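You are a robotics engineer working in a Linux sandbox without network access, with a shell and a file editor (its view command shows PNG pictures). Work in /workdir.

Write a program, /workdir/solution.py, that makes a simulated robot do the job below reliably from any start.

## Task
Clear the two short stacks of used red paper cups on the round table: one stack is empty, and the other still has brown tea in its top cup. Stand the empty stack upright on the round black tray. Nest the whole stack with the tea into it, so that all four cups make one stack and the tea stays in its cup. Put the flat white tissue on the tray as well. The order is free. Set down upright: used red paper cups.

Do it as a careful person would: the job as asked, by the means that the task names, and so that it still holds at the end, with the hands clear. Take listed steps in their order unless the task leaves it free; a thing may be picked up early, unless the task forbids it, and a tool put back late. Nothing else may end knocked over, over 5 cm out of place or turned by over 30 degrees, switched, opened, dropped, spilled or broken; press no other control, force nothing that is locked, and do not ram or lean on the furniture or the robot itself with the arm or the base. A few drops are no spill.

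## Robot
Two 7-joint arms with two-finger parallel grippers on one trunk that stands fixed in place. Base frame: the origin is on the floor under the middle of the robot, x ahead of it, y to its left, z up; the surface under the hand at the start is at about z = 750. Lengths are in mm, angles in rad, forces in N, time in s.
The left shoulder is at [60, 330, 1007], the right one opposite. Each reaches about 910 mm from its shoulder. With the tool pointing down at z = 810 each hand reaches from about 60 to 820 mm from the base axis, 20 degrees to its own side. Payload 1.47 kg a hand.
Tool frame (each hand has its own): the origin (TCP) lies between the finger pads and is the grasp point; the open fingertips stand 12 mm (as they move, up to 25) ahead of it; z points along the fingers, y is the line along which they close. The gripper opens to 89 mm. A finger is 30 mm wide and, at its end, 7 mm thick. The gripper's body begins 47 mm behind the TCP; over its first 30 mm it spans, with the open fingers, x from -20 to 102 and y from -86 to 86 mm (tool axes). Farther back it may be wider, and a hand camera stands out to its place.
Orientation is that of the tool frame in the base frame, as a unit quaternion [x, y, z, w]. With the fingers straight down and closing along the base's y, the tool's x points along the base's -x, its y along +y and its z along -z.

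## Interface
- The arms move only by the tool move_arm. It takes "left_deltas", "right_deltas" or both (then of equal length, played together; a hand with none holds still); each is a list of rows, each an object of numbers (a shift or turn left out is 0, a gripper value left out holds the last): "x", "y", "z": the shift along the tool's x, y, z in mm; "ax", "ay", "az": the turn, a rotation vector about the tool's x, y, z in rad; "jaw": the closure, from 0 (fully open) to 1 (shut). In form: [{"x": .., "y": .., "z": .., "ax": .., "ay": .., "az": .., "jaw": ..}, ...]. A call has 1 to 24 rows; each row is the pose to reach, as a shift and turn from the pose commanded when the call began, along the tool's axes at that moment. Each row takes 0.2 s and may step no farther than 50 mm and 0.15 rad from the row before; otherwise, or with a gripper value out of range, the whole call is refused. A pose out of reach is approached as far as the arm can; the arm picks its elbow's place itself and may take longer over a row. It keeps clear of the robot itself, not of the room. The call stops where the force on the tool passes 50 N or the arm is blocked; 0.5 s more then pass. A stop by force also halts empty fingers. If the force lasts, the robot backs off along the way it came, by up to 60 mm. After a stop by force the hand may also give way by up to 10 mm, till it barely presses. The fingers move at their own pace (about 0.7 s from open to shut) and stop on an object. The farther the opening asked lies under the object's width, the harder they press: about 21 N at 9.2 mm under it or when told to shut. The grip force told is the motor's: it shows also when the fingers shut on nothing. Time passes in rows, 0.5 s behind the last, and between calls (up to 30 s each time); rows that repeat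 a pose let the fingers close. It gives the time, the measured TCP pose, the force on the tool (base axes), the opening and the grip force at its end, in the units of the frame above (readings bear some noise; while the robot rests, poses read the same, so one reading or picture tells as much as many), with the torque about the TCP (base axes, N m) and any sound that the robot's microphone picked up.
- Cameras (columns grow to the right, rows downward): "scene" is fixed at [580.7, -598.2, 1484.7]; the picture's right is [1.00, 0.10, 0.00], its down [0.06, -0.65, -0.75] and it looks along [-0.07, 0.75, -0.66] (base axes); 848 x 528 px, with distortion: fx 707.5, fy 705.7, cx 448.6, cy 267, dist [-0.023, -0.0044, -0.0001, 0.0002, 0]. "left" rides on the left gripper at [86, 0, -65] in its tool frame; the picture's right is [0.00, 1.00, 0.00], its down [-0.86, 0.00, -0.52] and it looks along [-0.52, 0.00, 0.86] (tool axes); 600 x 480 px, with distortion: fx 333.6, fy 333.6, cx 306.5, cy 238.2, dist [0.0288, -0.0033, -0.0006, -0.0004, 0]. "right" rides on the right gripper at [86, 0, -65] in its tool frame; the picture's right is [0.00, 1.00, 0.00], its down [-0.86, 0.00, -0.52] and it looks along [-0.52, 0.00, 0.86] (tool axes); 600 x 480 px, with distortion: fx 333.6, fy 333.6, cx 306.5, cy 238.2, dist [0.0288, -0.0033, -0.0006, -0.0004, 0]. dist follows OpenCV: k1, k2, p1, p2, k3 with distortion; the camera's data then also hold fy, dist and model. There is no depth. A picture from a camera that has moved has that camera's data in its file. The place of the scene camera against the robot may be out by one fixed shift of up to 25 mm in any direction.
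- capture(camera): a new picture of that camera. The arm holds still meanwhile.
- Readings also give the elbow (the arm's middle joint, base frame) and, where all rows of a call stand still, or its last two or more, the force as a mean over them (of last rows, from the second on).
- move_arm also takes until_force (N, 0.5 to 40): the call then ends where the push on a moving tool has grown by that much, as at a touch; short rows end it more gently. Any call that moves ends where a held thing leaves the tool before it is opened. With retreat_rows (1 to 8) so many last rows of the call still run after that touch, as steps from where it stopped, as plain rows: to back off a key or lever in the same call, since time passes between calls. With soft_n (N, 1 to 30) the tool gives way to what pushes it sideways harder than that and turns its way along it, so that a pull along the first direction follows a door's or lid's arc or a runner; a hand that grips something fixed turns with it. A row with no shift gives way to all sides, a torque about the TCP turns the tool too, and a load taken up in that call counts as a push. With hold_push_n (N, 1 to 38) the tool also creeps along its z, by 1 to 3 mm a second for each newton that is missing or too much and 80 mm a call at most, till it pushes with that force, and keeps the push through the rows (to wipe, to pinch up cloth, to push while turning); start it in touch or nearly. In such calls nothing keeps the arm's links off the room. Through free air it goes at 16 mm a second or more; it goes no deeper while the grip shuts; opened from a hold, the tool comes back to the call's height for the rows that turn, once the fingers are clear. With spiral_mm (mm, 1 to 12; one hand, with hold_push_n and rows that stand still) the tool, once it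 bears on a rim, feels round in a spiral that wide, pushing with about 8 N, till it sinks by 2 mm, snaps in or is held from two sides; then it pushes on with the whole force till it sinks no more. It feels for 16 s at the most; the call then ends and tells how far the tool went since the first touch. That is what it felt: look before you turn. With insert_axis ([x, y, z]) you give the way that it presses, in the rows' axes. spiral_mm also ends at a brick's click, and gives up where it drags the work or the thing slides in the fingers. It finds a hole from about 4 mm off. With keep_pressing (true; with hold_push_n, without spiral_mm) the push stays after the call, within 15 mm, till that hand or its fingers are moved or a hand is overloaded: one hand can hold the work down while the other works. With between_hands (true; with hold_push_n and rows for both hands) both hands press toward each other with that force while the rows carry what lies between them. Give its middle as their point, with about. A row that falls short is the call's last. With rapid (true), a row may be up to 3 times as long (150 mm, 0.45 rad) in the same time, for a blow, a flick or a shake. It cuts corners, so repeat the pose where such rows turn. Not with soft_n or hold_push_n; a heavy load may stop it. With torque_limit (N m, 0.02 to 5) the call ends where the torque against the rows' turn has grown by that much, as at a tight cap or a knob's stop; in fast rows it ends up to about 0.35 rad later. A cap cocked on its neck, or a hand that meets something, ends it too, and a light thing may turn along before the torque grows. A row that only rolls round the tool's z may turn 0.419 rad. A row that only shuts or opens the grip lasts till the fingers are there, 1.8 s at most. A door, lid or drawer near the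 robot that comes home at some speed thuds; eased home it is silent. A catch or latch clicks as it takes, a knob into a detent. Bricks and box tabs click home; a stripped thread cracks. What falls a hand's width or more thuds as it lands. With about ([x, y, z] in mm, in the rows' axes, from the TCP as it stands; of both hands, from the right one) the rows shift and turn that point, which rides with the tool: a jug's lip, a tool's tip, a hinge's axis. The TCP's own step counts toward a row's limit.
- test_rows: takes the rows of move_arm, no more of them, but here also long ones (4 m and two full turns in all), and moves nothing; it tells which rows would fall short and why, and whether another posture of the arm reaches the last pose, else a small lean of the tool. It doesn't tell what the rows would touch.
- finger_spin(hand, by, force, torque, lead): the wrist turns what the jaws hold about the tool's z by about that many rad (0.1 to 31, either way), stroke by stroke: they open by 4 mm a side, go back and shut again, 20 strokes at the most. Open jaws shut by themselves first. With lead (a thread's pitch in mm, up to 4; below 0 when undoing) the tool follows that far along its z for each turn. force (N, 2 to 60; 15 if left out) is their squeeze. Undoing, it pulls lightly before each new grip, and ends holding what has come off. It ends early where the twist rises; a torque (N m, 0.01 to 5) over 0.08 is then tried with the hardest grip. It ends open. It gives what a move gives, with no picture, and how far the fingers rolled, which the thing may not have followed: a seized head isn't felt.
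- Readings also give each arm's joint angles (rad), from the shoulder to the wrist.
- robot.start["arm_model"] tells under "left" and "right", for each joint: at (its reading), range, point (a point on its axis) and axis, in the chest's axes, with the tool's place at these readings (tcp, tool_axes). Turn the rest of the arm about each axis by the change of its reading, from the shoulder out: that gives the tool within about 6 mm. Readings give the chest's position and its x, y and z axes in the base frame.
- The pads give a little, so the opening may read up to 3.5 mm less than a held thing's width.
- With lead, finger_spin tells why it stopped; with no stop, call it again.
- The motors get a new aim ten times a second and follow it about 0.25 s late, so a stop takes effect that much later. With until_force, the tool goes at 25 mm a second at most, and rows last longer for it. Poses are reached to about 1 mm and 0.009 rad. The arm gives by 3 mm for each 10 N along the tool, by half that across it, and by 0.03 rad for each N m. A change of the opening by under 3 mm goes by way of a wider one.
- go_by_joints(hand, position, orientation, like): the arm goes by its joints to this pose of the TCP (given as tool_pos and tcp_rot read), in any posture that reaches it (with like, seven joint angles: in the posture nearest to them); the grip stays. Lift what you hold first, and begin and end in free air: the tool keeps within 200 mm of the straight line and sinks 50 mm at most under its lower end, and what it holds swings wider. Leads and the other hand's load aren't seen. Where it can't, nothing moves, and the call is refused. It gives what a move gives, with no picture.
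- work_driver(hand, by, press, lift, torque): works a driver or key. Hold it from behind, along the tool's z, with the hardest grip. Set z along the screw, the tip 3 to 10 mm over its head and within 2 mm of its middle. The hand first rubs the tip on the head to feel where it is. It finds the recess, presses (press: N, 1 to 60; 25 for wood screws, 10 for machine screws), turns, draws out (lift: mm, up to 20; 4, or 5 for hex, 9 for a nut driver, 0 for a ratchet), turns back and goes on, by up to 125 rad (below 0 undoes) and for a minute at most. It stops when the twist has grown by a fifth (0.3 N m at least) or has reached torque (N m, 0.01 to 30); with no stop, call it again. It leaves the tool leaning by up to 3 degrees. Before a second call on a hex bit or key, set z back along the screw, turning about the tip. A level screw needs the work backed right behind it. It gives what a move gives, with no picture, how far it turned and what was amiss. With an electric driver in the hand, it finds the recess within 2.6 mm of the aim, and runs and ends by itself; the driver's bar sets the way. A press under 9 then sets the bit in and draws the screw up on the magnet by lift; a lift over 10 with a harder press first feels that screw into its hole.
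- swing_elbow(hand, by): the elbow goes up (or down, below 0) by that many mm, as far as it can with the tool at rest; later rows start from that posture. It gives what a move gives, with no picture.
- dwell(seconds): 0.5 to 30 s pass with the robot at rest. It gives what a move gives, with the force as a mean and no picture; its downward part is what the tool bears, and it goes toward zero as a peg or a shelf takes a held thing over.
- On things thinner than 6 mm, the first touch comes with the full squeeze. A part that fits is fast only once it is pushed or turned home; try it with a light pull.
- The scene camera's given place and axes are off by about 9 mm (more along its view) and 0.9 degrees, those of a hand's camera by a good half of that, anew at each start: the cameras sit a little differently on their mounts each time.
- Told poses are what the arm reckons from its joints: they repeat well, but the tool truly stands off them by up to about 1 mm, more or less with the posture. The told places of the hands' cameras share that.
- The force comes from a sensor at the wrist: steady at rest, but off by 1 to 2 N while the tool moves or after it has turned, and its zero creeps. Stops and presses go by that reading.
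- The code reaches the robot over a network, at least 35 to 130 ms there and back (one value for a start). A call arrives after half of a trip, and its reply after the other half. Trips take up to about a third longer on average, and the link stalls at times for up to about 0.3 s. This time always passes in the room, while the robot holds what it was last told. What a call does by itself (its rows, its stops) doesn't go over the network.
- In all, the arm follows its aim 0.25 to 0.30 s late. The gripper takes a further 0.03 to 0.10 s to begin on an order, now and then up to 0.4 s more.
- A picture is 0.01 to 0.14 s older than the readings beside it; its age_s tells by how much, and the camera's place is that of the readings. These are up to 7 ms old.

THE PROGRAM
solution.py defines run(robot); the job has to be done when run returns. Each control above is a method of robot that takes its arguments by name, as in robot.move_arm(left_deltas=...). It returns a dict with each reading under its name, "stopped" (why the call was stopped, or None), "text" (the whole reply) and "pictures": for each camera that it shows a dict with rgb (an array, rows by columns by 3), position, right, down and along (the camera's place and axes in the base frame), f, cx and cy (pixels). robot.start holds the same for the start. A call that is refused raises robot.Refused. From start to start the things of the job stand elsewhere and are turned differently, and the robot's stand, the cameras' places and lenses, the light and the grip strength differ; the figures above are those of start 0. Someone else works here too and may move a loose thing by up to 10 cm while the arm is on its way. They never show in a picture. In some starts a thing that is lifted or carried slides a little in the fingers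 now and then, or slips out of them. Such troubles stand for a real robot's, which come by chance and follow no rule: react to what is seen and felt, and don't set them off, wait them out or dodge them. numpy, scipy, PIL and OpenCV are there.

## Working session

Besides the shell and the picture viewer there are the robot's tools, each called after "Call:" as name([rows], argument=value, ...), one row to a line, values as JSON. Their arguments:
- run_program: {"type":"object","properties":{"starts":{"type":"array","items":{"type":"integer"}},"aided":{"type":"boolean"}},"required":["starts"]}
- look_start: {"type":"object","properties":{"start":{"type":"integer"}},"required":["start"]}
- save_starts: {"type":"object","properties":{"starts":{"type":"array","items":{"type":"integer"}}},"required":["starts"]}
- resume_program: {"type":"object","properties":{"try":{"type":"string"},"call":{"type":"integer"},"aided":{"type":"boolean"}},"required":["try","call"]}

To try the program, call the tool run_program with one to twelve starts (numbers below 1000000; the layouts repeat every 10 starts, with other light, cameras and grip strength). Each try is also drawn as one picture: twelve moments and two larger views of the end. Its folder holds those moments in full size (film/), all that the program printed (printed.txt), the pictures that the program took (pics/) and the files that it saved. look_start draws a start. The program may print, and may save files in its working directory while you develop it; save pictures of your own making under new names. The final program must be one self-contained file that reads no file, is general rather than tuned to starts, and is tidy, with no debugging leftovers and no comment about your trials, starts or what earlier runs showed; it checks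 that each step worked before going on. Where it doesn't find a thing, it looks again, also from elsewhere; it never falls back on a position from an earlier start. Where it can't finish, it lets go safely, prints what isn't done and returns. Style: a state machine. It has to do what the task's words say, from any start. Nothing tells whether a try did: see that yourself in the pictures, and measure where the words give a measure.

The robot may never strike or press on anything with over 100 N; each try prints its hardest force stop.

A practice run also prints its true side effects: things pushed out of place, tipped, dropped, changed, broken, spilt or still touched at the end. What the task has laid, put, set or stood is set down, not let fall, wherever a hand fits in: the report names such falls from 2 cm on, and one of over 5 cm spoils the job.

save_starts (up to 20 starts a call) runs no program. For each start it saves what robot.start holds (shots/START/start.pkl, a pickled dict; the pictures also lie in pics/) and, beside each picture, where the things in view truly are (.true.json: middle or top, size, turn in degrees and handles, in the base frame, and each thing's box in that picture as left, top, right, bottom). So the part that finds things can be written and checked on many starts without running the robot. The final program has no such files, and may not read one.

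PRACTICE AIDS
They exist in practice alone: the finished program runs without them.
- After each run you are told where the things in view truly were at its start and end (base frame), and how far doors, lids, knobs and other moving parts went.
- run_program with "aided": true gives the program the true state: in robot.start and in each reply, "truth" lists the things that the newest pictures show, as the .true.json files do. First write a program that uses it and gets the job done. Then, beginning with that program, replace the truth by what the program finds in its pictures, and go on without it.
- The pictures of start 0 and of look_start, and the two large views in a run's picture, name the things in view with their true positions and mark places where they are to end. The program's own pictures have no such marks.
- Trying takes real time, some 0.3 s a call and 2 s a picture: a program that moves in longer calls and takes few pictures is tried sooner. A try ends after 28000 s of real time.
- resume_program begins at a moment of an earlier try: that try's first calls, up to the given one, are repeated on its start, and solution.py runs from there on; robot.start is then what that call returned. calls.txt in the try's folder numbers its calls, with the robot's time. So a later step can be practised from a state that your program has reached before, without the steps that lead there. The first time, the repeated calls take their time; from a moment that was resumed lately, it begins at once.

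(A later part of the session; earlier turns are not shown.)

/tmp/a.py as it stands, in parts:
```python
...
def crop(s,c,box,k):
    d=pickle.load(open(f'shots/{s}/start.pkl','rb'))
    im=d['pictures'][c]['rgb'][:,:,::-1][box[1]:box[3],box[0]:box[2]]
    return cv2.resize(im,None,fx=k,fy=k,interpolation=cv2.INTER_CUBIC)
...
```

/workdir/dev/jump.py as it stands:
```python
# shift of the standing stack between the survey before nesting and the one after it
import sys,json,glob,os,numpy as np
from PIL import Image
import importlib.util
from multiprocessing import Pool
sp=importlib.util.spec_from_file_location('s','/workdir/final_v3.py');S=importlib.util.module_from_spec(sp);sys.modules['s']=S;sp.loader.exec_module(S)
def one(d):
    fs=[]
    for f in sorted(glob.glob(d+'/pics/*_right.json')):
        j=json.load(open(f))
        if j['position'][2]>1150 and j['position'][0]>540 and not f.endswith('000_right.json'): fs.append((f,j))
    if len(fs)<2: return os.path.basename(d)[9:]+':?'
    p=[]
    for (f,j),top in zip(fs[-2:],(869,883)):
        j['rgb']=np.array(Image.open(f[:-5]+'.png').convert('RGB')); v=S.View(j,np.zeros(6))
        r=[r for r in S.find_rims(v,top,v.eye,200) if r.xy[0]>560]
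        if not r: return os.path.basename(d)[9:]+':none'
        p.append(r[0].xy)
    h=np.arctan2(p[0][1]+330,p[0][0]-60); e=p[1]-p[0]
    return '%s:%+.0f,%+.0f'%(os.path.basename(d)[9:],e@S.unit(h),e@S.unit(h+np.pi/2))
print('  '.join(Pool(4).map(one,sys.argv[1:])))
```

Call:
run_program(starts=[91230,48171,75312,26453,63594,17635,82776,39817,54958,70099,413208,560734])

```text
start 91230: the program ran to its end; ended at 147 s after 82 calls; force stops 0; side effects: none; picture: runs/064_start91230/film.png
truly, at the start (base frame, mm): used paper cup middle [420.0, -46.0, 804.0], turned 15.0 degrees; round tray middle [753.0, 113.0, 762.0], turned -6.0 degrees; used paper cup middle [413.0, 52.0, 804.0], turned 120.0 degrees; cup a top [420.0, -46.0, 764.0], turned -90.0 degrees; used tissue middle [365.0, 246.0, 750.0], its own corners [[270.0, 341.0, 750.0], [270.0, 151.0, 750.0], [460.0, 151.0, 750.0], [460.0, 341.0, 750.0]], 100% lying open; lipstick-stained paper cup middle [420.0, -46.0, 811.0], turned -90.0 degrees; paper cup of cold tea middle [413.0, 52.0, 811.0], turned -90.0 degrees
truly, at the end (base frame, mm): used paper cup middle [676.0, 71.0, 808.0], turned -41.0 degrees; round tray middle [753.0, 113.0, 762.0], turned -6.0 degrees; used paper cup middle [676.0, 71.0, 822.0], turned 105.0 degrees; cup a top [676.0, 71.0, 768.0], turned -146.0 degrees; used tissue middle [797.0, 116.0, 770.0], its own corners [[732.0, 124.0, 764.0], [817.0, 51.0, 755.0], [789.0, 73.0, 755.0], [875.0, 163.0, 762.0]], 29% lying open
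Done.

start 48171: the program ran to its end; ended at 142 s after 82 calls; force stops 0; side effects: none; picture: runs/064_start48171/film.png
truly, at the start (base frame, mm): used paper cup middle [470.0, -46.0, 804.0], turned 15.0 degrees; round tray middle [776.0, -9.0, 762.0], turned 14.0 degrees; used paper cup middle [463.0, 52.0, 804.0], turned 120.0 degrees; cup a top [470.0, -46.0, 764.0], turned -90.0 degrees; used tissue middle [415.0, 246.0, 750.0], its own corners [[320.0, 341.0, 750.0], [320.0, 151.0, 750.0], [510.0, 151.0, 750.0], [510.0, 341.0, 750.0]], 100% lying open; paper cup of cold tea middle [463.0, 52.0, 811.0], turned -90.0 degrees; lipstick-stained paper cup middle [470.0, -46.0, 811.0], turned -90.0 degrees
truly, at the end (base frame, mm): used paper cup middle [676.0, -27.0, 808.0], turned -43.0 degrees; round tray middle [776.0, -9.0, 762.0], turned 14.0 degrees; used paper cup middle [676.0, -27.0, 822.0], turned 103.0 degrees; cup a top [676.0, -27.0, 768.0], turned -148.0 degrees; used tissue middle [815.0, 11.0, 766.0], its own corners [[761.0, 117.0, 760.0], [753.0, -48.0, 758.0], [920.0, -31.0, 754.0], [854.0, 29.0, 757.0]], 60% lying open
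Done.

start 75312: the program ran to its end; ended at 155 s after 81 calls; force stops 0; side effects: none; picture: runs/064_start75312/film.png
truly, at the start (base frame, mm): used paper cup middle [420.0, -46.0, 804.0], turned 15.0 degrees; round tray middle [735.0, 112.0, 762.0], turned -167.0 degrees; used paper cup middle [413.0, 52.0, 804.0], turned 120.0 degrees; cup a top [420.0, -46.0, 764.0], turned -90.0 degrees; used tissue middle [365.0, 246.0, 750.0], its own corners [[270.0, 341.0, 750.0], [270.0, 151.0, 750.0], [460.0, 151.0, 750.0], [460.0, 341.0, 750.0]], 100% lying open; lipstick-stained paper cup middle [420.0, -46.0, 811.0], turned -90.0 degrees; paper cup of cold tea middle [413.0, 52.0, 811.0], turned -90.0 degrees
truly, at the end (base frame, mm): used paper cup middle [648.0, 53.0, 808.0], turned -41.0 degrees; round tray middle [735.0, 112.0, 762.0], turned -167.0 degrees; used paper cup middle [648.0, 53.0, 822.0], turned 105.0 degrees; cup a top [648.0, 53.0, 768.0], turned -146.0 degrees; used tissue middle [771.0, 101.0, 767.0], its own corners [[710.0, 161.0, 779.0], [742.0, 17.0, 755.0], [867.0, 109.0, 754.0], [826.0, 48.0, 760.0]], 47% lying open
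Done.

start 26453: the program ran to its end; ended at 143 s after 82 calls; force stops 0; side effects: none; picture: runs/064_start26453/film.png
truly, at the start (base frame, mm): used paper cup middle [420.0, -46.0, 804.0], turned 15.0 degrees; round tray middle [712.0, -4.0, 762.0], turned -113.0 degrees; used paper cup middle [413.0, 52.0, 804.0], turned 120.0 degrees; used tissue middle [365.0, 246.0, 750.0], its own corners [[270.0, 341.0, 750.0], [270.0, 151.0, 750.0], [460.0, 151.0, 750.0], [460.0, 341.0, 750.0]], 100% lying open; lipstick-stained paper cup middle [420.0, -46.0, 811.0], turned -90.0 degrees; paper cup of cold tea middle [413.0, 52.0, 811.0], turned -90.0 degrees
truly, at the end (base frame, mm): used paper cup middle [649.0, -42.0, 808.0], turned -48.0 degrees; round tray middle [712.0, -4.0, 762.0], turned -113.0 degrees; used paper cup middle [649.0, -42.0, 822.0], turned 99.0 degrees; cup a top [649.0, -42.0, 768.0], turned -151.0 degrees; used tissue middle [759.0, 21.0, 765.0], its own corners [[679.0, 69.0, 759.0], [760.0, 28.0, 755.0], [856.0, -8.0, 754.0], [811.0, 7.0, 754.0]], 35% lying open
Done.

start 63594: the program ran to its end; ended at 142 s after 82 calls; force stops 0; side effects: none; picture: runs/064_start63594/film.png
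truly, at the start (base frame, mm): used paper cup middle [420.0, -46.0, 804.0], turned 15.0 degrees; round tray middle [683.0, 32.0, 762.0], turned -175.0 degrees; used paper cup middle [413.0, 52.0, 804.0], turned 120.0 degrees; cup a top [420.0, -46.0, 764.0], turned -90.0 degrees; used tissue middle [365.0, 246.0, 750.0], its own corners [[270.0, 341.0, 750.0], [270.0, 151.0, 750.0], [460.0, 151.0, 750.0], [460.0, 341.0, 750.0]], 100% lying open; paper cup of cold tea middle [413.0, 52.0, 811.0], turned -90.0 degrees; lipstick-stained paper cup middle [420.0, -46.0, 811.0], turned -90.0 degrees
truly, at the end (base frame, mm): used paper cup middle [595.0, -6.0, 808.0], turned -33.0 degrees; round tray middle [683.0, 32.0, 762.0], turned -175.0 degrees; used paper cup middle [595.0, -6.0, 822.0], turned 103.0 degrees; cup a top [595.0, -6.0, 768.0], turned -138.0 degrees; used tissue middle [717.0, 50.0, 768.0], its own corners [[669.0, 81.0, 757.0], [666.0, -23.0, 755.0], [756.0, 62.0, 760.0], [766.0, 36.0, 765.0]], 36% lying open
Done.

start 17635: the program ran to its end; ended at 147 s after 82 calls; force stops 0; side effects: none; picture: runs/064_start17635/film.png
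truly, at the start (base frame, mm): used paper cup middle [470.0, -46.0, 804.0], turned 15.0 degrees; round tray middle [777.0, -38.0, 762.0], turned -4.0 degrees; used paper cup middle [463.0, 52.0, 804.0], turned 120.0 degrees; cup a top [470.0, -46.0, 764.0], turned -90.0 degrees; used tissue middle [415.0, 246.0, 750.0], its own corners [[320.0, 341.0, 750.0], [320.0, 151.0, 750.0], [510.0, 151.0, 750.0], [510.0, 341.0, 750.0]], 100% lying open; lipstick-stained paper cup middle [470.0, -46.0, 811.0], turned -90.0 degrees; paper cup of cold tea middle [463.0, 52.0, 811.0], turned -90.0 degrees
truly, at the end (base frame, mm): used paper cup middle [711.0, -67.0, 808.0], turned -46.0 degrees; round tray middle [777.0, -38.0, 762.0], turned -4.0 degrees; used paper cup middle [711.0, -67.0, 822.0], turned 100.0 degrees; cup a top [711.0, -67.0, 768.0], turned -151.0 degrees; used tissue middle [827.0, -28.0, 768.0], its own corners [[792.0, 54.0, 754.0], [804.0, -77.0, 769.0], [862.0, -104.0, 754.0], [925.0, -31.0, 757.0]], 51% lying open
Done.

start 82776: the program ran to its end; ended at 151 s after 81 calls; force stops 0; side effects: none; picture: runs/064_start82776/film.png
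truly, at the start (base frame, mm): used paper cup middle [420.0, -46.0, 804.0], turned 15.0 degrees; round tray middle [718.0, 67.0, 762.0], turned -102.0 degrees; used paper cup middle [413.0, 52.0, 804.0], turned 120.0 degrees; cup a top [420.0, -46.0, 764.0], turned -90.0 degrees; used tissue middle [365.0, 246.0, 750.0], its own corners [[270.0, 341.0, 750.0], [270.0, 151.0, 750.0], [460.0, 151.0, 750.0], [460.0, 341.0, 750.0]], 100% lying open; lipstick-stained paper cup middle [420.0, -46.0, 811.0], turned -90.0 degrees; paper cup of cold tea middle [413.0, 52.0, 811.0], turned -90.0 degrees
truly, at the end (base frame, mm): used paper cup middle [655.0, 36.0, 808.0], turned -33.0 degrees; round tray middle [718.0, 67.0, 762.0], turned -102.0 degrees; used paper cup middle [654.0, 36.0, 822.0], turned 102.0 degrees; cup a top [654.0, 35.0, 768.0], turned -138.0 degrees; used tissue middle [761.0, 95.0, 767.0], its own corners [[685.0, 129.0, 755.0], [777.0, 83.0, 760.0], [852.0, 85.0, 754.0], [803.0, 110.0, 754.0]], 30% lying open
Done.

start 39817: the program ran to its end; ended at 149 s after 82 calls; force stops 0; side effects: none; picture: runs/064_start39817/film.png
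truly, at the start (base frame, mm): used paper cup middle [420.0, -46.0, 804.0], turned 15.0 degrees; round tray middle [714.0, 111.0, 762.0], turned -70.0 degrees; used paper cup middle [413.0, 52.0, 804.0], turned 120.0 degrees; cup a top [420.0, -46.0, 764.0], turned -90.0 degrees; used tissue middle [365.0, 246.0, 750.0], its own corners [[270.0, 341.0, 750.0], [270.0, 151.0, 750.0], [460.0, 151.0, 750.0], [460.0, 341.0, 750.0]], 100% lying open; lipstick-stained paper cup middle [420.0, -46.0, 811.0], turned -90.0 degrees; paper cup of cold tea middle [413.0, 52.0, 811.0], turned -90.0 degrees
truly, at the end (base frame, mm): used paper cup middle [662.0, 51.0, 808.0], turned -40.0 degrees; round tray middle [714.0, 111.0, 762.0], turned -70.0 degrees; used paper cup middle [662.0, 51.0, 822.0], turned 104.0 degrees; cup a top [662.0, 51.0, 768.0], turned -145.0 degrees; used tissue middle [754.0, 109.0, 765.0], its own corners [[671.0, 150.0, 756.0], [748.0, 97.0, 759.0], [843.0, 73.0, 763.0], [814.0, 92.0, 754.0]], 35% lying open
Done.

start 54958: the program ran to its end; ended at 156 s after 82 calls; force stops 0; side effects: none; picture: runs/064_start54958/film.png
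truly, at the start (base frame, mm): used paper cup middle [470.0, 4.0, 804.0], turned 15.0 degrees; round tray middle [762.0, -100.0, 762.0], turned -165.0 degrees; used paper cup middle [463.0, 102.0, 804.0], turned 120.0 degrees; used tissue middle [415.0, 296.0, 750.0], its own corners [[320.0, 391.0, 750.0], [320.0, 201.0, 750.0], [510.0, 201.0, 750.0], [510.0, 391.0, 750.0]], 100% lying open; lipstick-stained paper cup middle [470.0, 4.0, 811.0], turned -90.0 degrees; paper cup of cold tea middle [463.0, 102.0, 811.0], turned -90.0 degrees
truly, at the end (base frame, mm): used paper cup middle [690.0, -121.0, 808.0], turned -46.0 degrees; round tray middle [762.0, -100.0, 762.0], turned -165.0 degrees; used paper cup middle [690.0, -121.0, 822.0], turned 89.0 degrees; cup a top [690.0, -122.0, 768.0], turned -151.0 degrees; used tissue middle [807.0, -92.0, 767.0], its own corners [[823.0, -62.0, 755.0], [766.0, -112.0, 759.0], [886.0, -117.0, 754.0], [845.0, -137.0, 761.0]], 35% lying open
Done.

start 70099: the program ran to its end; ended at 153 s after 81 calls; force stops 0; side effects: none; picture: runs/064_start70099/film.png
truly, at the start (base frame, mm): used paper cup middle [420.0, -46.0, 804.0], turned 15.0 degrees; round tray middle [742.0, 54.0, 762.0], turned 175.0 degrees; used paper cup middle [413.0, 52.0, 804.0], turned 120.0 degrees; cup a top [420.0, -46.0, 764.0], turned -90.0 degrees; used tissue middle [365.0, 246.0, 750.0], its own corners [[270.0, 341.0, 750.0], [270.0, 151.0, 750.0], [460.0, 151.0, 750.0], [460.0, 341.0, 750.0]], 100% lying open; lipstick-stained paper cup middle [420.0, -46.0, 811.0], turned -90.0 degrees; paper cup of cold tea middle [413.0, 52.0, 811.0], turned -90.0 degrees
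truly, at the end (base frame, mm): used paper cup middle [673.0, 13.0, 808.0], turned -34.0 degrees; round tray middle [742.0, 54.0, 762.0], turned 175.0 degrees; used paper cup middle [673.0, 13.0, 822.0], turned 101.0 degrees; cup a top [673.0, 13.0, 768.0], turned -139.0 degrees; used tissue middle [785.0, 56.0, 768.0], its own corners [[778.0, 102.0, 755.0], [778.0, -29.0, 762.0], [828.0, 112.0, 756.0], [830.0, 13.0, 758.0]], 29% lying open
Done.

start 413208: the program ran to its end; ended at 155 s after 82 calls; force stops 0; side effects: none; picture: runs/064_start413208/film.png
truly, at the start (base frame, mm): used paper cup middle [470.0, 4.0, 804.0], turned 15.0 degrees; round tray middle [762.0, -100.0, 762.0], turned -165.0 degrees; used paper cup middle [463.0, 102.0, 804.0], turned 120.0 degrees; used tissue middle [415.0, 296.0, 750.0], its own corners [[320.0, 391.0, 750.0], [320.0, 201.0, 750.0], [510.0, 201.0, 750.0], [510.0, 391.0, 750.0]], 100% lying open; lipstick-stained paper cup middle [470.0, 4.0, 811.0], turned -90.0 degrees; paper cup of cold tea middle [463.0, 102.0, 811.0], turned -90.0 degrees
truly, at the end (base frame, mm): used paper cup middle [687.0, -131.0, 808.0], turned -57.0 degrees; round tray middle [762.0, -100.0, 762.0], turned -165.0 degrees; used paper cup middle [687.0, -131.0, 822.0], turned 89.0 degrees; cup a top [687.0, -131.0, 768.0], turned -162.0 degrees; used tissue middle [804.0, -74.0, 766.0], its own corners [[807.0, 30.0, 756.0], [768.0, -93.0, 775.0], [816.0, -180.0, 759.0], [883.0, -44.0, 754.0]], 44% lying open
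Done.

start 560734: the program ran to its end; ended at 144 s after 82 calls; force stops 0; side effects: none; picture: runs/064_start560734/film.png
truly, at the start (base frame, mm): used paper cup middle [420.0, -46.0, 804.0], turned 15.0 degrees; round tray middle [683.0, 32.0, 762.0], turned -175.0 degrees; used paper cup middle [413.0, 52.0, 804.0], turned 120.0 degrees; cup a top [420.0, -46.0, 764.0], turned -90.0 degrees; used tissue middle [365.0, 246.0, 750.0], its own corners [[270.0, 341.0, 750.0], [270.0, 151.0, 750.0], [460.0, 151.0, 750.0], [460.0, 341.0, 750.0]], 100% lying open; paper cup of cold tea middle [413.0, 52.0, 811.0], turned -90.0 degrees; lipstick-stained paper cup middle [420.0, -46.0, 811.0], turned -90.0 degrees
truly, at the end (base frame, mm): used paper cup middle [598.0, -25.0, 808.0], turned -44.0 degrees; round tray middle [683.0, 32.0, 762.0], turned -175.0 degrees; used paper cup middle [598.0, -25.0, 822.0], turned 102.0 degrees; cup a top [598.0, -25.0, 768.0], turned -149.0 degrees; used tissue middle [713.0, 26.0, 767.0], its own corners [[642.0, 60.0, 769.0], [689.0, -58.0, 755.0], [802.0, 41.0, 754.0], [787.0, 9.0, 761.0]], 39% lying open
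Done.
```

Call:
run_program(starts=[130460,241571,352682,463793,574804,685915,796026,807137,918248,29359,140465,251577])

```text
start 130460: the program ran to its end; ended at 145 s after 82 calls; force stops 0; side effects: none; picture: runs/065_start130460/film.png
truly, at the start (base frame, mm): used paper cup middle [420.0, -46.0, 804.0], turned 15.0 degrees; round tray middle [753.0, 113.0, 762.0], turned -6.0 degrees; used paper cup middle [413.0, 52.0, 804.0], turned 120.0 degrees; cup a top [420.0, -46.0, 764.0], turned -90.0 degrees; used tissue middle [365.0, 246.0, 750.0], its own corners [[270.0, 341.0, 750.0], [270.0, 151.0, 750.0], [460.0, 151.0, 750.0], [460.0, 341.0, 750.0]], 100% lying open; lipstick-stained paper cup middle [420.0, -46.0, 811.0], turned -90.0 degrees; paper cup of cold tea middle [413.0, 52.0, 811.0], turned -90.0 degrees
truly, at the end (base frame, mm): used paper cup middle [667.0, 68.0, 808.0], turned -30.0 degrees; round tray middle [753.0, 113.0, 762.0], turned -6.0 degrees; used paper cup middle [667.0, 68.0, 822.0], turned 105.0 degrees; cup a top [667.0, 68.0, 768.0], turned -135.0 degrees; used tissue middle [794.0, 131.0, 761.0], its own corners [[688.0, 197.0, 766.0], [753.0, 58.0, 761.0], [897.0, 97.0, 754.0], [875.0, 201.0, 755.0]], 73% lying open
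Done.

start 241571: the program ran to its end; ended at 148 s after 82 calls; force stops 0; side effects: none; picture: runs/065_start241571/film.png
truly, at the start (base frame, mm): used paper cup middle [470.0, -46.0, 804.0], turned 15.0 degrees; round tray middle [776.0, -9.0, 762.0], turned 14.0 degrees; used paper cup middle [463.0, 52.0, 804.0], turned 120.0 degrees; cup a top [470.0, -46.0, 764.0], turned -90.0 degrees; used tissue middle [415.0, 246.0, 750.0], its own corners [[320.0, 341.0, 750.0], [320.0, 151.0, 750.0], [510.0, 151.0, 750.0], [510.0, 341.0, 750.0]], 100% lying open; lipstick-stained paper cup middle [470.0, -46.0, 811.0], turned -90.0 degrees; paper cup of cold tea middle [463.0, 52.0, 811.0], turned -90.0 degrees
truly, at the end (base frame, mm): used paper cup middle [716.0, -58.0, 808.0], turned -47.0 degrees; round tray middle [776.0, -9.0, 762.0], turned 14.0 degrees; used paper cup middle [716.0, -58.0, 822.0], turned 101.0 degrees; cup a top [716.0, -58.0, 768.0], turned -152.0 degrees; used tissue middle [809.0, 25.0, 768.0], its own corners [[741.0, 40.0, 754.0], [776.0, -27.0, 763.0], [893.0, 58.0, 754.0], [842.0, 50.0, 759.0]], 40% lying open
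Done.

start 352682: the program ran to its end; ended at 142 s after 81 calls; force stops 0; side effects: none; picture: runs/065_start352682/film.png
truly, at the start (base frame, mm): used paper cup middle [420.0, -46.0, 804.0], turned 15.0 degrees; round tray middle [735.0, 112.0, 762.0], turned -167.0 degrees; used paper cup middle [413.0, 52.0, 804.0], turned 120.0 degrees; cup a top [420.0, -46.0, 764.0], turned -90.0 degrees; used tissue middle [365.0, 246.0, 750.0], its own corners [[270.0, 341.0, 750.0], [270.0, 151.0, 750.0], [460.0, 151.0, 750.0], [460.0, 341.0, 750.0]], 100% lying open; lipstick-stained paper cup middle [420.0, -46.0, 811.0], turned -90.0 degrees; paper cup of cold tea middle [413.0, 52.0, 811.0], turned -90.0 degrees
truly, at the end (base frame, mm): used paper cup middle [696.0, 25.0, 808.0], turned -44.0 degrees; round tray middle [735.0, 112.0, 762.0], turned -167.0 degrees; used paper cup middle [696.0, 26.0, 822.0], turned 102.0 degrees; cup a top [696.0, 25.0, 768.0], turned -148.0 degrees; used tissue middle [767.0, 102.0, 767.0], its own corners [[714.0, 130.0, 758.0], [744.0, 106.0, 758.0], [786.0, 54.0, 767.0], [866.0, 80.0, 761.0]], 32% lying open
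Done.

start 463793: the program ran to its end; ended at 146 s after 82 calls; force stops 0; side effects: none; picture: runs/065_start463793/film.png
truly, at the start (base frame, mm): used paper cup middle [420.0, -46.0, 804.0], turned 15.0 degrees; round tray middle [712.0, -4.0, 762.0], turned -113.0 degrees; used paper cup middle [413.0, 52.0, 804.0], turned 120.0 degrees; cup a top [420.0, -46.0, 764.0], turned -90.0 degrees; used tissue middle [365.0, 246.0, 750.0], its own corners [[270.0, 341.0, 750.0], [270.0, 151.0, 750.0], [460.0, 151.0, 750.0], [460.0, 341.0, 750.0]], 100% lying open; lipstick-stained paper cup middle [420.0, -46.0, 811.0], turned -90.0 degrees; paper cup of cold tea middle [413.0, 52.0, 811.0], turned -90.0 degrees
truly, at the end (base frame, mm): used paper cup middle [631.0, -50.0, 808.0], turned -37.0 degrees; round tray middle [712.0, -4.0, 762.0], turned -113.0 degrees; used paper cup middle [631.0, -50.0, 822.0], turned 98.0 degrees; cup a top [631.0, -50.0, 768.0], turned -142.0 degrees; used tissue middle [745.0, 16.0, 767.0], its own corners [[682.0, 61.0, 764.0], [701.0, -65.0, 761.0], [817.0, 49.0, 754.0], [826.0, -2.0, 754.0]], 44% lying open
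Done.

start 574804: the program ran to its end; ended at 154 s after 82 calls; force stops 0; side effects: none; picture: runs/065_start574804/film.png
truly, at the start (base frame, mm): used paper cup middle [420.0, -46.0, 804.0], turned 15.0 degrees; round tray middle [683.0, 32.0, 762.0], turned -175.0 degrees; used paper cup middle [413.0, 52.0, 804.0], turned 120.0 degrees; cup a top [420.0, -46.0, 764.0], turned -90.0 degrees; used tissue middle [365.0, 246.0, 750.0], its own corners [[270.0, 341.0, 750.0], [270.0, 151.0, 750.0], [460.0, 151.0, 750.0], [460.0, 341.0, 750.0]], 100% lying open; paper cup of cold tea middle [413.0, 52.0, 811.0], turned -90.0 degrees; lipstick-stained paper cup middle [420.0, -46.0, 811.0], turned -90.0 degrees
truly, at the end (base frame, mm): used paper cup middle [609.0, 6.0, 808.0], turned -44.0 degrees; round tray middle [683.0, 32.0, 762.0], turned -175.0 degrees; used paper cup middle [609.0, 6.0, 822.0], turned 103.0 degrees; cup a top [609.0, 6.0, 768.0], turned -149.0 degrees; used tissue middle [723.0, 49.0, 768.0], its own corners [[669.0, 104.0, 755.0], [668.0, -18.0, 756.0], [802.0, 74.0, 754.0], [791.0, 3.0, 754.0]], 40% lying open
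Done.

start 685915: the program ran to its end; ended at 150 s after 82 calls; force stops 0; side effects: none; picture: runs/065_start685915/film.png
truly, at the start (base frame, mm): used paper cup middle [470.0, -46.0, 804.0], turned 15.0 degrees; round tray middle [777.0, -38.0, 762.0], turned -4.0 degrees; used paper cup middle [463.0, 52.0, 804.0], turned 120.0 degrees; cup a top [470.0, -46.0, 764.0], turned -90.0 degrees; used tissue middle [415.0, 246.0, 750.0], its own corners [[320.0, 341.0, 750.0], [320.0, 151.0, 750.0], [510.0, 151.0, 750.0], [510.0, 341.0, 750.0]], 100% lying open; paper cup of cold tea middle [463.0, 52.0, 811.0], turned -90.0 degrees; lipstick-stained paper cup middle [470.0, -46.0, 811.0], turned -90.0 degrees
truly, at the end (base frame, mm): used paper cup middle [708.0, -69.0, 808.0], turned -47.0 degrees; round tray middle [777.0, -38.0, 762.0], turned -4.0 degrees; used paper cup middle [708.0, -69.0, 822.0], turned 103.0 degrees; cup a top [708.0, -69.0, 768.0], turned -152.0 degrees; used tissue middle [819.0, -22.0, 766.0], its own corners [[817.0, 58.0, 764.0], [787.0, -53.0, 758.0], [802.0, -109.0, 756.0], [907.0, -3.0, 759.0]], 45% lying open
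Done.

start 796026: the program ran to its end; ended at 150 s after 81 calls; force stops 0; side effects: none; picture: runs/065_start796026/film.png
truly, at the start (base frame, mm): used paper cup middle [420.0, -46.0, 804.0], turned 15.0 degrees; round tray middle [718.0, 67.0, 762.0], turned -102.0 degrees; used paper cup middle [413.0, 52.0, 804.0], turned 120.0 degrees; used tissue middle [365.0, 246.0, 750.0], its own corners [[270.0, 341.0, 750.0], [270.0, 151.0, 750.0], [460.0, 151.0, 750.0], [460.0, 341.0, 750.0]], 100% lying open; lipstick-stained paper cup middle [420.0, -46.0, 811.0], turned -90.0 degrees; paper cup of cold tea middle [413.0, 52.0, 811.0], turned -90.0 degrees
truly, at the end (base frame, mm): used paper cup middle [660.0, -16.0, 808.0], turned -46.0 degrees; round tray middle [718.0, 67.0, 762.0], turned -102.0 degrees; used paper cup middle [659.0, -16.0, 822.0], turned 99.0 degrees; cup a top [659.0, -16.0, 768.0], turned -151.0 degrees; used tissue middle [751.0, 60.0, 768.0], its own corners [[684.0, 89.0, 782.0], [746.0, -13.0, 756.0], [815.0, 96.0, 755.0], [813.0, 20.0, 763.0]], 38% lying open
Done.

start 807137: the program ran to its end; ended at 138 s after 82 calls; force stops 0; side effects: none; picture: runs/065_start807137/film.png
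truly, at the start (base frame, mm): used paper cup middle [420.0, -46.0, 804.0], turned 15.0 degrees; round tray middle [714.0, 111.0, 762.0], turned -70.0 degrees; used paper cup middle [413.0, 52.0, 804.0], turned 120.0 degrees; cup a top [420.0, -46.0, 764.0], turned -90.0 degrees; used tissue middle [365.0, 246.0, 750.0], its own corners [[270.0, 341.0, 750.0], [270.0, 151.0, 750.0], [460.0, 151.0, 750.0], [460.0, 341.0, 750.0]], 100% lying open; lipstick-stained paper cup middle [420.0, -46.0, 811.0], turned -90.0 degrees; paper cup of cold tea middle [413.0, 52.0, 811.0], turned -90.0 degrees
truly, at the end (base frame, mm): used paper cup middle [614.0, 75.0, 808.0], turned -38.0 degrees; round tray middle [714.0, 111.0, 762.0], turned -70.0 degrees; used paper cup middle [614.0, 75.0, 822.0], turned 106.0 degrees; cup a top [614.0, 75.0, 768.0], turned -143.0 degrees; used tissue middle [742.0, 98.0, 769.0], its own corners [[684.0, 147.0, 778.0], [689.0, 29.0, 754.0], [800.0, 124.0, 755.0], [792.0, 46.0, 767.0]], 39% lying open
Done.

start 918248: the program ran to its end; ended at 154 s after 82 calls; force stops 0; side effects: none; picture: runs/065_start918248/film.png
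truly, at the start (base frame, mm): used paper cup middle [470.0, 4.0, 804.0], turned 15.0 degrees; round tray middle [762.0, -100.0, 762.0], turned -165.0 degrees; used paper cup middle [463.0, 102.0, 804.0], turned 120.0 degrees; cup a top [470.0, 4.0, 764.0], turned -90.0 degrees; used tissue middle [415.0, 296.0, 750.0], its own corners [[320.0, 391.0, 750.0], [320.0, 201.0, 750.0], [510.0, 201.0, 750.0], [510.0, 391.0, 750.0]], 100% lying open; paper cup of cold tea middle [463.0, 102.0, 811.0], turned -90.0 degrees; lipstick-stained paper cup middle [470.0, 4.0, 811.0], turned -90.0 degrees
truly, at the end (base frame, mm): used paper cup middle [685.0, -125.0, 808.0], turned -57.0 degrees; round tray middle [762.0, -100.0, 762.0], turned -165.0 degrees; used paper cup middle [685.0, -125.0, 822.0], turned 91.0 degrees; cup a top [685.0, -125.0, 768.0], turned -162.0 degrees; used tissue middle [794.0, -77.0, 767.0], its own corners [[718.0, -57.0, 756.0], [748.0, -116.0, 759.0], [824.0, -66.0, 756.0], [806.0, -74.0, 754.0]], 35% lying open
Done.

start 29359: the program ran to its end; ended at 142 s after 82 calls; force stops 0; side effects: none; picture: runs/065_start29359/film.png
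truly, at the start (base frame, mm): used paper cup middle [420.0, -46.0, 804.0], turned 15.0 degrees; round tray middle [742.0, 54.0, 762.0], turned 175.0 degrees; used paper cup middle [413.0, 52.0, 804.0], turned 120.0 degrees; cup a top [420.0, -46.0, 764.0], turned -90.0 degrees; used tissue middle [365.0, 246.0, 750.0], its own corners [[270.0, 341.0, 750.0], [270.0, 151.0, 750.0], [460.0, 151.0, 750.0], [460.0, 341.0, 750.0]], 100% lying open; lipstick-stained paper cup middle [420.0, -46.0, 811.0], turned -90.0 degrees; paper cup of cold tea middle [413.0, 52.0, 811.0], turned -90.0 degrees
truly, at the end (base frame, mm): used paper cup middle [666.0, 11.0, 808.0], turned -45.0 degrees; round tray middle [742.0, 54.0, 762.0], turned 175.0 degrees; used paper cup middle [666.0, 10.0, 822.0], turned 100.0 degrees; cup a top [666.0, 10.0, 768.0], turned -150.0 degrees; used tissue middle [775.0, 84.0, 767.0], its own corners [[704.0, 118.0, 761.0], [722.0, 12.0, 754.0], [855.0, 109.0, 754.0], [840.0, 35.0, 756.0]], 42% lying open
Done.

start 140465: the program ran to its end; ended at 144 s after 82 calls; force stops 0; side effects: none; picture: runs/065_start140465/film.png
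truly, at the start (base frame, mm): used paper cup middle [470.0, -46.0, 804.0], turned 15.0 degrees; round tray middle [777.0, -38.0, 762.0], turned -4.0 degrees; used paper cup middle [463.0, 52.0, 804.0], turned 120.0 degrees; cup a top [470.0, -46.0, 764.0], turned -90.0 degrees; used tissue middle [415.0, 246.0, 750.0], its own corners [[320.0, 341.0, 750.0], [320.0, 151.0, 750.0], [510.0, 151.0, 750.0], [510.0, 341.0, 750.0]], 100% lying open; paper cup of cold tea middle [463.0, 52.0, 811.0], turned -90.0 degrees; lipstick-stained paper cup middle [470.0, -46.0, 811.0], turned -90.0 degrees
truly, at the end (base frame, mm): used paper cup middle [691.0, -83.0, 808.0], turned -48.0 degrees; round tray middle [777.0, -38.0, 762.0], turned -4.0 degrees; used paper cup middle [691.0, -84.0, 822.0], turned 100.0 degrees; cup a top [691.0, -83.0, 768.0], turned -153.0 degrees; used tissue middle [814.0, -35.0, 769.0], its own corners [[761.0, -18.0, 784.0], [798.0, -115.0, 756.0], [891.0, -15.0, 755.0], [887.0, -27.0, 755.0]], 33% lying open
Done.

start 251577: the program ran to its end; ended at 149 s after 81 calls; force stops 0; side effects: none; picture: runs/065_start251577/film.png
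truly, at the start (base frame, mm): used paper cup middle [420.0, -46.0, 804.0], turned 15.0 degrees; round tray middle [714.0, 111.0, 762.0], turned -70.0 degrees; used paper cup middle [413.0, 52.0, 804.0], turned 120.0 degrees; cup a top [420.0, -46.0, 764.0], turned -90.0 degrees; used tissue middle [365.0, 246.0, 750.0], its own corners [[270.0, 341.0, 750.0], [270.0, 151.0, 750.0], [460.0, 151.0, 750.0], [460.0, 341.0, 750.0]], 100% lying open; lipstick-stained paper cup middle [420.0, -46.0, 811.0], turned -90.0 degrees; paper cup of cold tea middle [413.0, 52.0, 811.0], turned -90.0 degrees
truly, at the end (base frame, mm): used paper cup middle [643.0, 73.0, 808.0], turned -30.0 degrees; round tray middle [714.0, 111.0, 762.0], turned -70.0 degrees; used paper cup middle [643.0, 74.0, 822.0], turned 106.0 degrees; cup a top [643.0, 74.0, 768.0], turned -135.0 degrees; used tissue middle [752.0, 143.0, 766.0], its own corners [[688.0, 227.0, 759.0], [709.0, 51.0, 755.0], [844.0, 169.0, 754.0], [802.0, 95.0, 756.0]], 53% lying open
Done.
```

Call:
run_program(starts=[3010,3121,3232,3343,3454,3565,3676,3787,3898,3909,4011,4128])

```text
start 3010: the program ran to its end; ended at 142 s after 82 calls; force stops 0; side effects: none; picture: runs/066_start3010/film.png
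truly, at the start (base frame, mm): used paper cup middle [420.0, -46.0, 804.0], turned 15.0 degrees; round tray middle [753.0, 113.0, 762.0], turned -6.0 degrees; used paper cup middle [413.0, 52.0, 804.0], turned 120.0 degrees; cup a top [420.0, -46.0, 764.0], turned -90.0 degrees; used tissue middle [365.0, 246.0, 750.0], its own corners [[270.0, 341.0, 750.0], [270.0, 151.0, 750.0], [460.0, 151.0, 750.0], [460.0, 341.0, 750.0]], 100% lying open; lipstick-stained paper cup middle [420.0, -46.0, 811.0], turned -90.0 degrees; paper cup of cold tea middle [413.0, 52.0, 811.0], turned -90.0 degrees
truly, at the end (base frame, mm): used paper cup middle [661.0, 75.0, 808.0], turned -37.0 degrees; round tray middle [753.0, 113.0, 762.0], turned -6.0 degrees; used paper cup middle [661.0, 75.0, 822.0], turned 107.0 degrees; cup a top [661.0, 75.0, 768.0], turned -142.0 degrees; used tissue middle [791.0, 100.0, 766.0], its own corners [[705.0, 147.0, 763.0], [779.0, 18.0, 755.0], [880.0, 116.0, 754.0], [866.0, 83.0, 759.0]], 42% lying open
Done.

start 3121: the program ran to its end; ended at 156 s after 82 calls; force stops 0; side effects: none; picture: runs/066_start3121/film.png
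truly, at the start (base frame, mm): used paper cup middle [470.0, -46.0, 804.0], turned 15.0 degrees; round tray middle [776.0, -9.0, 762.0], turned 14.0 degrees; used paper cup middle [463.0, 52.0, 804.0], turned 120.0 degrees; used tissue middle [415.0, 246.0, 750.0], its own corners [[320.0, 341.0, 750.0], [320.0, 151.0, 750.0], [510.0, 151.0, 750.0], [510.0, 341.0, 750.0]], 100% lying open; lipstick-stained paper cup middle [470.0, -46.0, 811.0], turned -90.0 degrees; paper cup of cold tea middle [463.0, 52.0, 811.0], turned -90.0 degrees
truly, at the end (base frame, mm): used paper cup middle [718.0, -59.0, 808.0], turned -47.0 degrees; round tray middle [776.0, -9.0, 762.0], turned 14.0 degrees; used paper cup middle [718.0, -59.0, 822.0], turned 102.0 degrees; cup a top [718.0, -59.0, 768.0], turned -152.0 degrees; used tissue middle [811.0, 4.0, 765.0], its own corners [[736.0, 44.0, 767.0], [820.0, 1.0, 759.0], [911.0, -19.0, 758.0], [854.0, 15.0, 754.0]], 37% lying open
Done.

start 3232: the program ran to its end; ended at 144 s after 82 calls; force stops 0; side effects: none; picture: runs/066_start3232/film.png
truly, at the start (base frame, mm): used paper cup middle [420.0, -46.0, 804.0], turned 15.0 degrees; round tray middle [735.0, 112.0, 762.0], turned -167.0 degrees; used paper cup middle [413.0, 52.0, 804.0], turned 120.0 degrees; cup a top [420.0, -46.0, 764.0], turned -90.0 degrees; used tissue middle [365.0, 246.0, 750.0], its own corners [[270.0, 341.0, 750.0], [270.0, 151.0, 750.0], [460.0, 151.0, 750.0], [460.0, 341.0, 750.0]], 100% lying open; lipstick-stained paper cup middle [420.0, -46.0, 811.0], turned -90.0 degrees; paper cup of cold tea middle [413.0, 52.0, 811.0], turned -90.0 degrees
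truly, at the end (base frame, mm): used paper cup middle [650.0, 59.0, 808.0], turned -30.0 degrees; round tray middle [735.0, 112.0, 762.0], turned -167.0 degrees; used paper cup middle [650.0, 59.0, 822.0], turned 106.0 degrees; cup a top [650.0, 59.0, 768.0], turned -135.0 degrees; used tissue middle [763.0, 135.0, 768.0], its own corners [[673.0, 160.0, 755.0], [725.0, 42.0, 755.0], [829.0, 156.0, 760.0], [790.0, 93.0, 756.0]], 49% lying open
Done.

start 3343: the program ran to its end; ended at 147 s after 82 calls; force stops 0; side effects: none; picture: runs/066_start3343/film.png
truly, at the start (base frame, mm): used paper cup middle [420.0, -46.0, 804.0], turned 15.0 degrees; round tray middle [712.0, -4.0, 762.0], turned -113.0 degrees; used paper cup middle [413.0, 52.0, 804.0], turned 120.0 degrees; cup a top [420.0, -46.0, 764.0], turned -90.0 degrees; used tissue middle [365.0, 246.0, 750.0], its own corners [[270.0, 341.0, 750.0], [270.0, 151.0, 750.0], [460.0, 151.0, 750.0], [460.0, 341.0, 750.0]], 100% lying open; lipstick-stained paper cup middle [420.0, -46.0, 811.0], turned -90.0 degrees; paper cup of cold tea middle [413.0, 52.0, 811.0], turned -90.0 degrees
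truly, at the end (base frame, mm): used paper cup middle [641.0, -45.0, 808.0], turned -38.0 degrees; round tray middle [712.0, -4.0, 762.0], turned -113.0 degrees; used paper cup middle [641.0, -45.0, 822.0], turned 98.0 degrees; cup a top [641.0, -45.0, 768.0], turned -143.0 degrees; used tissue middle [752.0, 23.0, 769.0], its own corners [[680.0, 63.0, 754.0], [733.0, -45.0, 758.0], [838.0, 36.0, 754.0], [787.0, -5.0, 761.0]], 35% lying open
Done.

start 3454: the program ran to its end; ended at 138 s after 82 calls; force stops 0; side effects: none; picture: runs/066_start3454/film.png
truly, at the start (base frame, mm): used paper cup middle [420.0, -46.0, 804.0], turned 15.0 degrees; round tray middle [683.0, 32.0, 762.0], turned -175.0 degrees; used paper cup middle [413.0, 52.0, 804.0], turned 120.0 degrees; cup a top [420.0, -46.0, 764.0], turned -90.0 degrees; used tissue middle [365.0, 246.0, 750.0], its own corners [[270.0, 341.0, 750.0], [270.0, 151.0, 750.0], [460.0, 151.0, 750.0], [460.0, 341.0, 750.0]], 100% lying open; lipstick-stained paper cup middle [420.0, -46.0, 811.0], turned -90.0 degrees; paper cup of cold tea middle [413.0, 52.0, 811.0], turned -90.0 degrees
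truly, at the end (base frame, mm): used paper cup middle [584.0, -2.0, 808.0], turned -32.0 degrees; round tray middle [683.0, 32.0, 762.0], turned -175.0 degrees; used paper cup middle [584.0, -3.0, 822.0], turned 104.0 degrees; cup a top [584.0, -2.0, 768.0], turned -137.0 degrees; used tissue middle [710.0, 35.0, 765.0], its own corners [[678.0, 114.0, 764.0], [655.0, -48.0, 754.0], [803.0, 37.0, 754.0], [773.0, 20.0, 754.0]], 49% lying open
Done.

start 3565: the program ran to its end; ended at 141 s after 82 calls; force stops 0; side effects: none; picture: runs/066_start3565/film.png
truly, at the start (base frame, mm): used paper cup middle [470.0, -46.0, 804.0], turned 15.0 degrees; round tray middle [777.0, -38.0, 762.0], turned -4.0 degrees; used paper cup middle [463.0, 52.0, 804.0], turned 120.0 degrees; cup a top [470.0, -46.0, 764.0], turned -90.0 degrees; used tissue middle [415.0, 246.0, 750.0], its own corners [[320.0, 341.0, 750.0], [320.0, 151.0, 750.0], [510.0, 151.0, 750.0], [510.0, 341.0, 750.0]], 100% lying open; lipstick-stained paper cup middle [470.0, -46.0, 811.0], turned -90.0 degrees; paper cup of cold tea middle [463.0, 52.0, 811.0], turned -90.0 degrees
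truly, at the end (base frame, mm): used paper cup middle [695.0, -56.0, 808.0], turned -47.0 degrees; round tray middle [777.0, -38.0, 762.0], turned -4.0 degrees; used paper cup middle [694.0, -56.0, 822.0], turned 102.0 degrees; cup a top [694.0, -56.0, 768.0], turned -153.0 degrees; used tissue middle [815.0, -17.0, 765.0], its own corners [[742.0, -1.0, 757.0], [754.0, -91.0, 754.0], [904.0, 0.0, 754.0], [870.0, -40.0, 763.0]], 43% lying open
Done.

start 3676: the program ran to its end; ended at 150 s after 81 calls; force stops 0; side effects: none; picture: runs/066_start3676/film.png
truly, at the start (base frame, mm): used paper cup middle [420.0, -46.0, 804.0], turned 15.0 degrees; round tray middle [718.0, 67.0, 762.0], turned -102.0 degrees; used paper cup middle [413.0, 52.0, 804.0], turned 120.0 degrees; cup a top [420.0, -46.0, 764.0], turned -90.0 degrees; used tissue middle [365.0, 246.0, 750.0], its own corners [[270.0, 341.0, 750.0], [270.0, 151.0, 750.0], [460.0, 151.0, 750.0], [460.0, 341.0, 750.0]], 100% lying open; lipstick-stained paper cup middle [420.0, -46.0, 811.0], turned -90.0 degrees; paper cup of cold tea middle [413.0, 52.0, 811.0], turned -90.0 degrees
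truly, at the end (base frame, mm): used paper cup middle [650.0, 33.0, 808.0], turned -36.0 degrees; round tray middle [718.0, 67.0, 762.0], turned -102.0 degrees; used paper cup middle [650.0, 33.0, 822.0], turned 104.0 degrees; cup a top [650.0, 33.0, 768.0], turned -141.0 degrees; used tissue middle [760.0, 91.0, 765.0], its own corners [[689.0, 123.0, 754.0], [728.0, 8.0, 761.0], [862.0, 76.0, 755.0], [809.0, 142.0, 757.0]], 47% lying open
Done.

start 3787: the program ran to its end; ended at 147 s after 82 calls; force stops 0; side effects: none; picture: runs/066_start3787/film.png
truly, at the start (base frame, mm): used paper cup middle [420.0, -46.0, 804.0], turned 15.0 degrees; round tray middle [714.0, 111.0, 762.0], turned -70.0 degrees; used paper cup middle [413.0, 52.0, 804.0], turned 120.0 degrees; cup a top [420.0, -46.0, 764.0], turned -90.0 degrees; used tissue middle [365.0, 246.0, 750.0], its own corners [[270.0, 341.0, 750.0], [270.0, 151.0, 750.0], [460.0, 151.0, 750.0], [460.0, 341.0, 750.0]], 100% lying open; lipstick-stained paper cup middle [420.0, -46.0, 811.0], turned -90.0 degrees; paper cup of cold tea middle [413.0, 52.0, 811.0], turned -90.0 degrees
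truly, at the end (base frame, mm): used paper cup middle [613.0, 82.0, 808.0], turned -37.0 degrees; round tray middle [714.0, 111.0, 762.0], turned -70.0 degrees; used paper cup middle [614.0, 82.0, 822.0], turned 108.0 degrees; cup a top [613.0, 83.0, 768.0], turned -143.0 degrees; used tissue middle [738.0, 97.0, 769.0], its own corners [[692.0, 171.0, 773.0], [663.0, 40.0, 755.0], [834.0, 90.0, 754.0], [772.0, 35.0, 754.0]], 43% lying open
Done.

start 3898: the program ran to its end; ended at 147 s after 82 calls; force stops 0; side effects: none; picture: runs/066_start3898/film.png
truly, at the start (base frame, mm): used paper cup middle [470.0, 4.0, 804.0], turned 15.0 degrees; round tray middle [762.0, -100.0, 762.0], turned -165.0 degrees; used paper cup middle [463.0, 102.0, 804.0], turned 120.0 degrees; cup a top [470.0, 4.0, 764.0], turned -90.0 degrees; used tissue middle [415.0, 296.0, 750.0], its own corners [[320.0, 391.0, 750.0], [320.0, 201.0, 750.0], [510.0, 201.0, 750.0], [510.0, 391.0, 750.0]], 100% lying open; lipstick-stained paper cup middle [470.0, 4.0, 811.0], turned -90.0 degrees; paper cup of cold tea middle [463.0, 102.0, 811.0], turned -90.0 degrees
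truly, at the end (base frame, mm): used paper cup middle [698.0, -133.0, 808.0], turned -56.0 degrees; round tray middle [762.0, -100.0, 762.0], turned -165.0 degrees; used paper cup middle [698.0, -133.0, 822.0], turned 89.0 degrees; cup a top [698.0, -133.0, 768.0], turned -162.0 degrees; used tissue middle [793.0, -80.0, 768.0], its own corners [[736.0, -57.0, 771.0], [772.0, -108.0, 760.0], [872.0, -139.0, 758.0], [849.0, -60.0, 763.0]], 41% lying open
Done.

start 3909: the program ran to its end; ended at 137 s after 82 calls; force stops 0; side effects: none; picture: runs/066_start3909/film.png
truly, at the start (base frame, mm): used paper cup middle [420.0, -46.0, 804.0], turned 15.0 degrees; round tray middle [742.0, 54.0, 762.0], turned 175.0 degrees; used paper cup middle [413.0, 52.0, 804.0], turned 120.0 degrees; cup a top [420.0, -46.0, 764.0], turned -90.0 degrees; used tissue middle [365.0, 246.0, 750.0], its own corners [[270.0, 341.0, 750.0], [270.0, 151.0, 750.0], [460.0, 151.0, 750.0], [460.0, 341.0, 750.0]], 100% lying open; lipstick-stained paper cup middle [420.0, -46.0, 811.0], turned -90.0 degrees; paper cup of cold tea middle [413.0, 52.0, 811.0], turned -90.0 degrees
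truly, at the end (base frame, mm): used paper cup middle [646.0, 26.0, 808.0], turned -44.0 degrees; round tray middle [742.0, 54.0, 762.0], turned 175.0 degrees; used paper cup middle [645.0, 26.0, 822.0], turned 103.0 degrees; cup a top [645.0, 26.0, 768.0], turned -149.0 degrees; used tissue middle [768.0, 73.0, 767.0], its own corners [[757.0, 122.0, 762.0], [710.0, -2.0, 754.0], [857.0, 92.0, 754.0], [798.0, 14.0, 755.0]], 43% lying open
Done.

start 4011: the program ran to its end; ended at 163 s after 84 calls; force stops 0; side effects: none; picture: runs/066_start4011/film.png
truly, at the start (base frame, mm): used paper cup middle [470.0, -46.0, 804.0], turned 15.0 degrees; round tray middle [776.0, -9.0, 762.0], turned 14.0 degrees; used paper cup middle [463.0, 52.0, 804.0], turned 120.0 degrees; used tissue middle [415.0, 246.0, 750.0], its own corners [[320.0, 341.0, 750.0], [320.0, 151.0, 750.0], [510.0, 151.0, 750.0], [510.0, 341.0, 750.0]], 100% lying open; lipstick-stained paper cup middle [470.0, -46.0, 811.0], turned -90.0 degrees; paper cup of cold tea middle [463.0, 52.0, 811.0], turned -90.0 degrees
truly, at the end (base frame, mm): used paper cup middle [712.0, 28.0, 808.0], turned -39.0 degrees; round tray middle [776.0, -9.0, 762.0], turned 14.0 degrees; used paper cup middle [712.0, 28.0, 822.0], turned 107.0 degrees; cup a top [712.0, 28.0, 768.0], turned -144.0 degrees; used tissue middle [805.0, -33.0, 771.0], its own corners [[775.0, -13.0, 759.0], [747.0, -95.0, 754.0], [890.0, -5.0, 754.0], [864.0, -90.0, 755.0]], 38% lying open
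Done.

start 4128: the program ran to its end; ended at 142 s after 82 calls; force stops 0; side effects: none; picture: runs/066_start4128/film.png
truly, at the start (base frame, mm): used paper cup middle [470.0, 4.0, 804.0], turned 15.0 degrees; round tray middle [762.0, -100.0, 762.0], turned -165.0 degrees; used paper cup middle [463.0, 102.0, 804.0], turned 120.0 degrees; used tissue middle [415.0, 296.0, 750.0], its own corners [[320.0, 391.0, 750.0], [320.0, 201.0, 750.0], [510.0, 201.0, 750.0], [510.0, 391.0, 750.0]], 100% lying open; lipstick-stained paper cup middle [470.0, 4.0, 811.0], turned -90.0 degrees; paper cup of cold tea middle [463.0, 102.0, 811.0], turned -90.0 degrees
truly, at the end (base frame, mm): used paper cup middle [671.0, -119.0, 808.0], turned -46.0 degrees; round tray middle [762.0, -100.0, 762.0], turned -165.0 degrees; used paper cup middle [670.0, -119.0, 822.0], turned 91.0 degrees; cup a top [670.0, -119.0, 768.0], turned -151.0 degrees; used tissue middle [792.0, -97.0, 768.0], its own corners [[789.0, -17.0, 761.0], [727.0, -135.0, 767.0], [879.0, -172.0, 756.0], [802.0, -43.0, 792.0]], 55% lying open
Done.
```

```bash
cd /workdir; python dev/jump.py runs/064_* runs/065_* runs/066_*; grep -il "thud\|sound" runs/06[456]_*/calls.txt | wc -l; cat runs/06[456]_*/printed.txt | sort | uniq -c; diff <(awk '{$1="";$2="";$3="";print substr($0,1,22)}' runs/066_start4011/calls.txt) <(awk '{$1="";$2="";$3="";print substr($0,1,22)}' runs/066_start3121/calls.txt); sed -n 15,30p runs/066_start4011/calls.txt | cut -c1-150; python - <<'E'
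import glob
from PIL import Image
fs=sorted(glob.glob('runs/06[456]_*/film.png'))
W=Image.new('RGB',(9*210,4*200))
for i,f in enumerate(fs):
    d=f[:-9]; last=sorted(glob.glob(d+'/film/*'))
    im=Image.open(f).convert('RGB').crop((960,400,1280,600))
    big=[x for x in last if x.endswith('.png') or x.endswith('.jpg')]
    src=Image.open(big[11] if len(big)>11 else big[-1]).convert('RGB')
    w,h=src.size
    W.paste(src.crop((int(.40*w),int(.2*h),int(.82*w),int(.84*h))).resize((210,200)),((i%9)*210,(i//9)*200))
W.save('dev/ends.png'); print(len(fs),[x.split('/')[-1] for x in last])
E
```

```text
17635:-2,-1  26453:-2,+1  39817:-1,-1  413208:-1,-0  48171:-1,-0  54958:-1,+0  560734:-2,+1  63594:-1,-0  70099:-2,-0  75312:-2,+0  82776:+0,+1  91230:-3,-1  130460:-1,+0  140465:-1,+1  241571:-1,+0  251577:+1,+0  29359:-1,-0  352682:-2,+2  463793:-3,+0  574804:-0,-0  685915:+0,-1  796026:-1,+1  807137:-2,-1  918248:-1,-1  3010:-1,-1  3121:-1,-0  3232:-1,+0  3343:+0,+0  3454:-2,-0  3565:-1,-1  3676:-2,-1  3787:-2,-0  3898:-1,+0  3909:-0,-0  4011:-1,-0  4128:-1,-0
0
     36 Done.
47d46
<    move_arm
49d47
<    move_arm
15 41.8 s move_arm
16 44.3 s move_arm
17 46.2 s move_arm
18 50.3 s move_arm
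19 50.5 s capture
20 56.3 s move_arm
21 57.8 s move_arm
22 59.5 s move_arm
23 61.8 s move_arm
24 63.5 s move_arm
25 63.6 s capture
26 66.2 s move_arm
27 66.3 s capture
28 70.0 s move_arm
29 70.2 s capture
30 74.7 s move_arm
36 ['00_0s.png', '01_15s.png', '02_31s.png', '03_46s.png', '04_59s.png', '05_72s.png', '06_79s.png', '07_92s.png', '08_106s.png', '09_119s.png', '10_133s.png', '11_142s.png']
```

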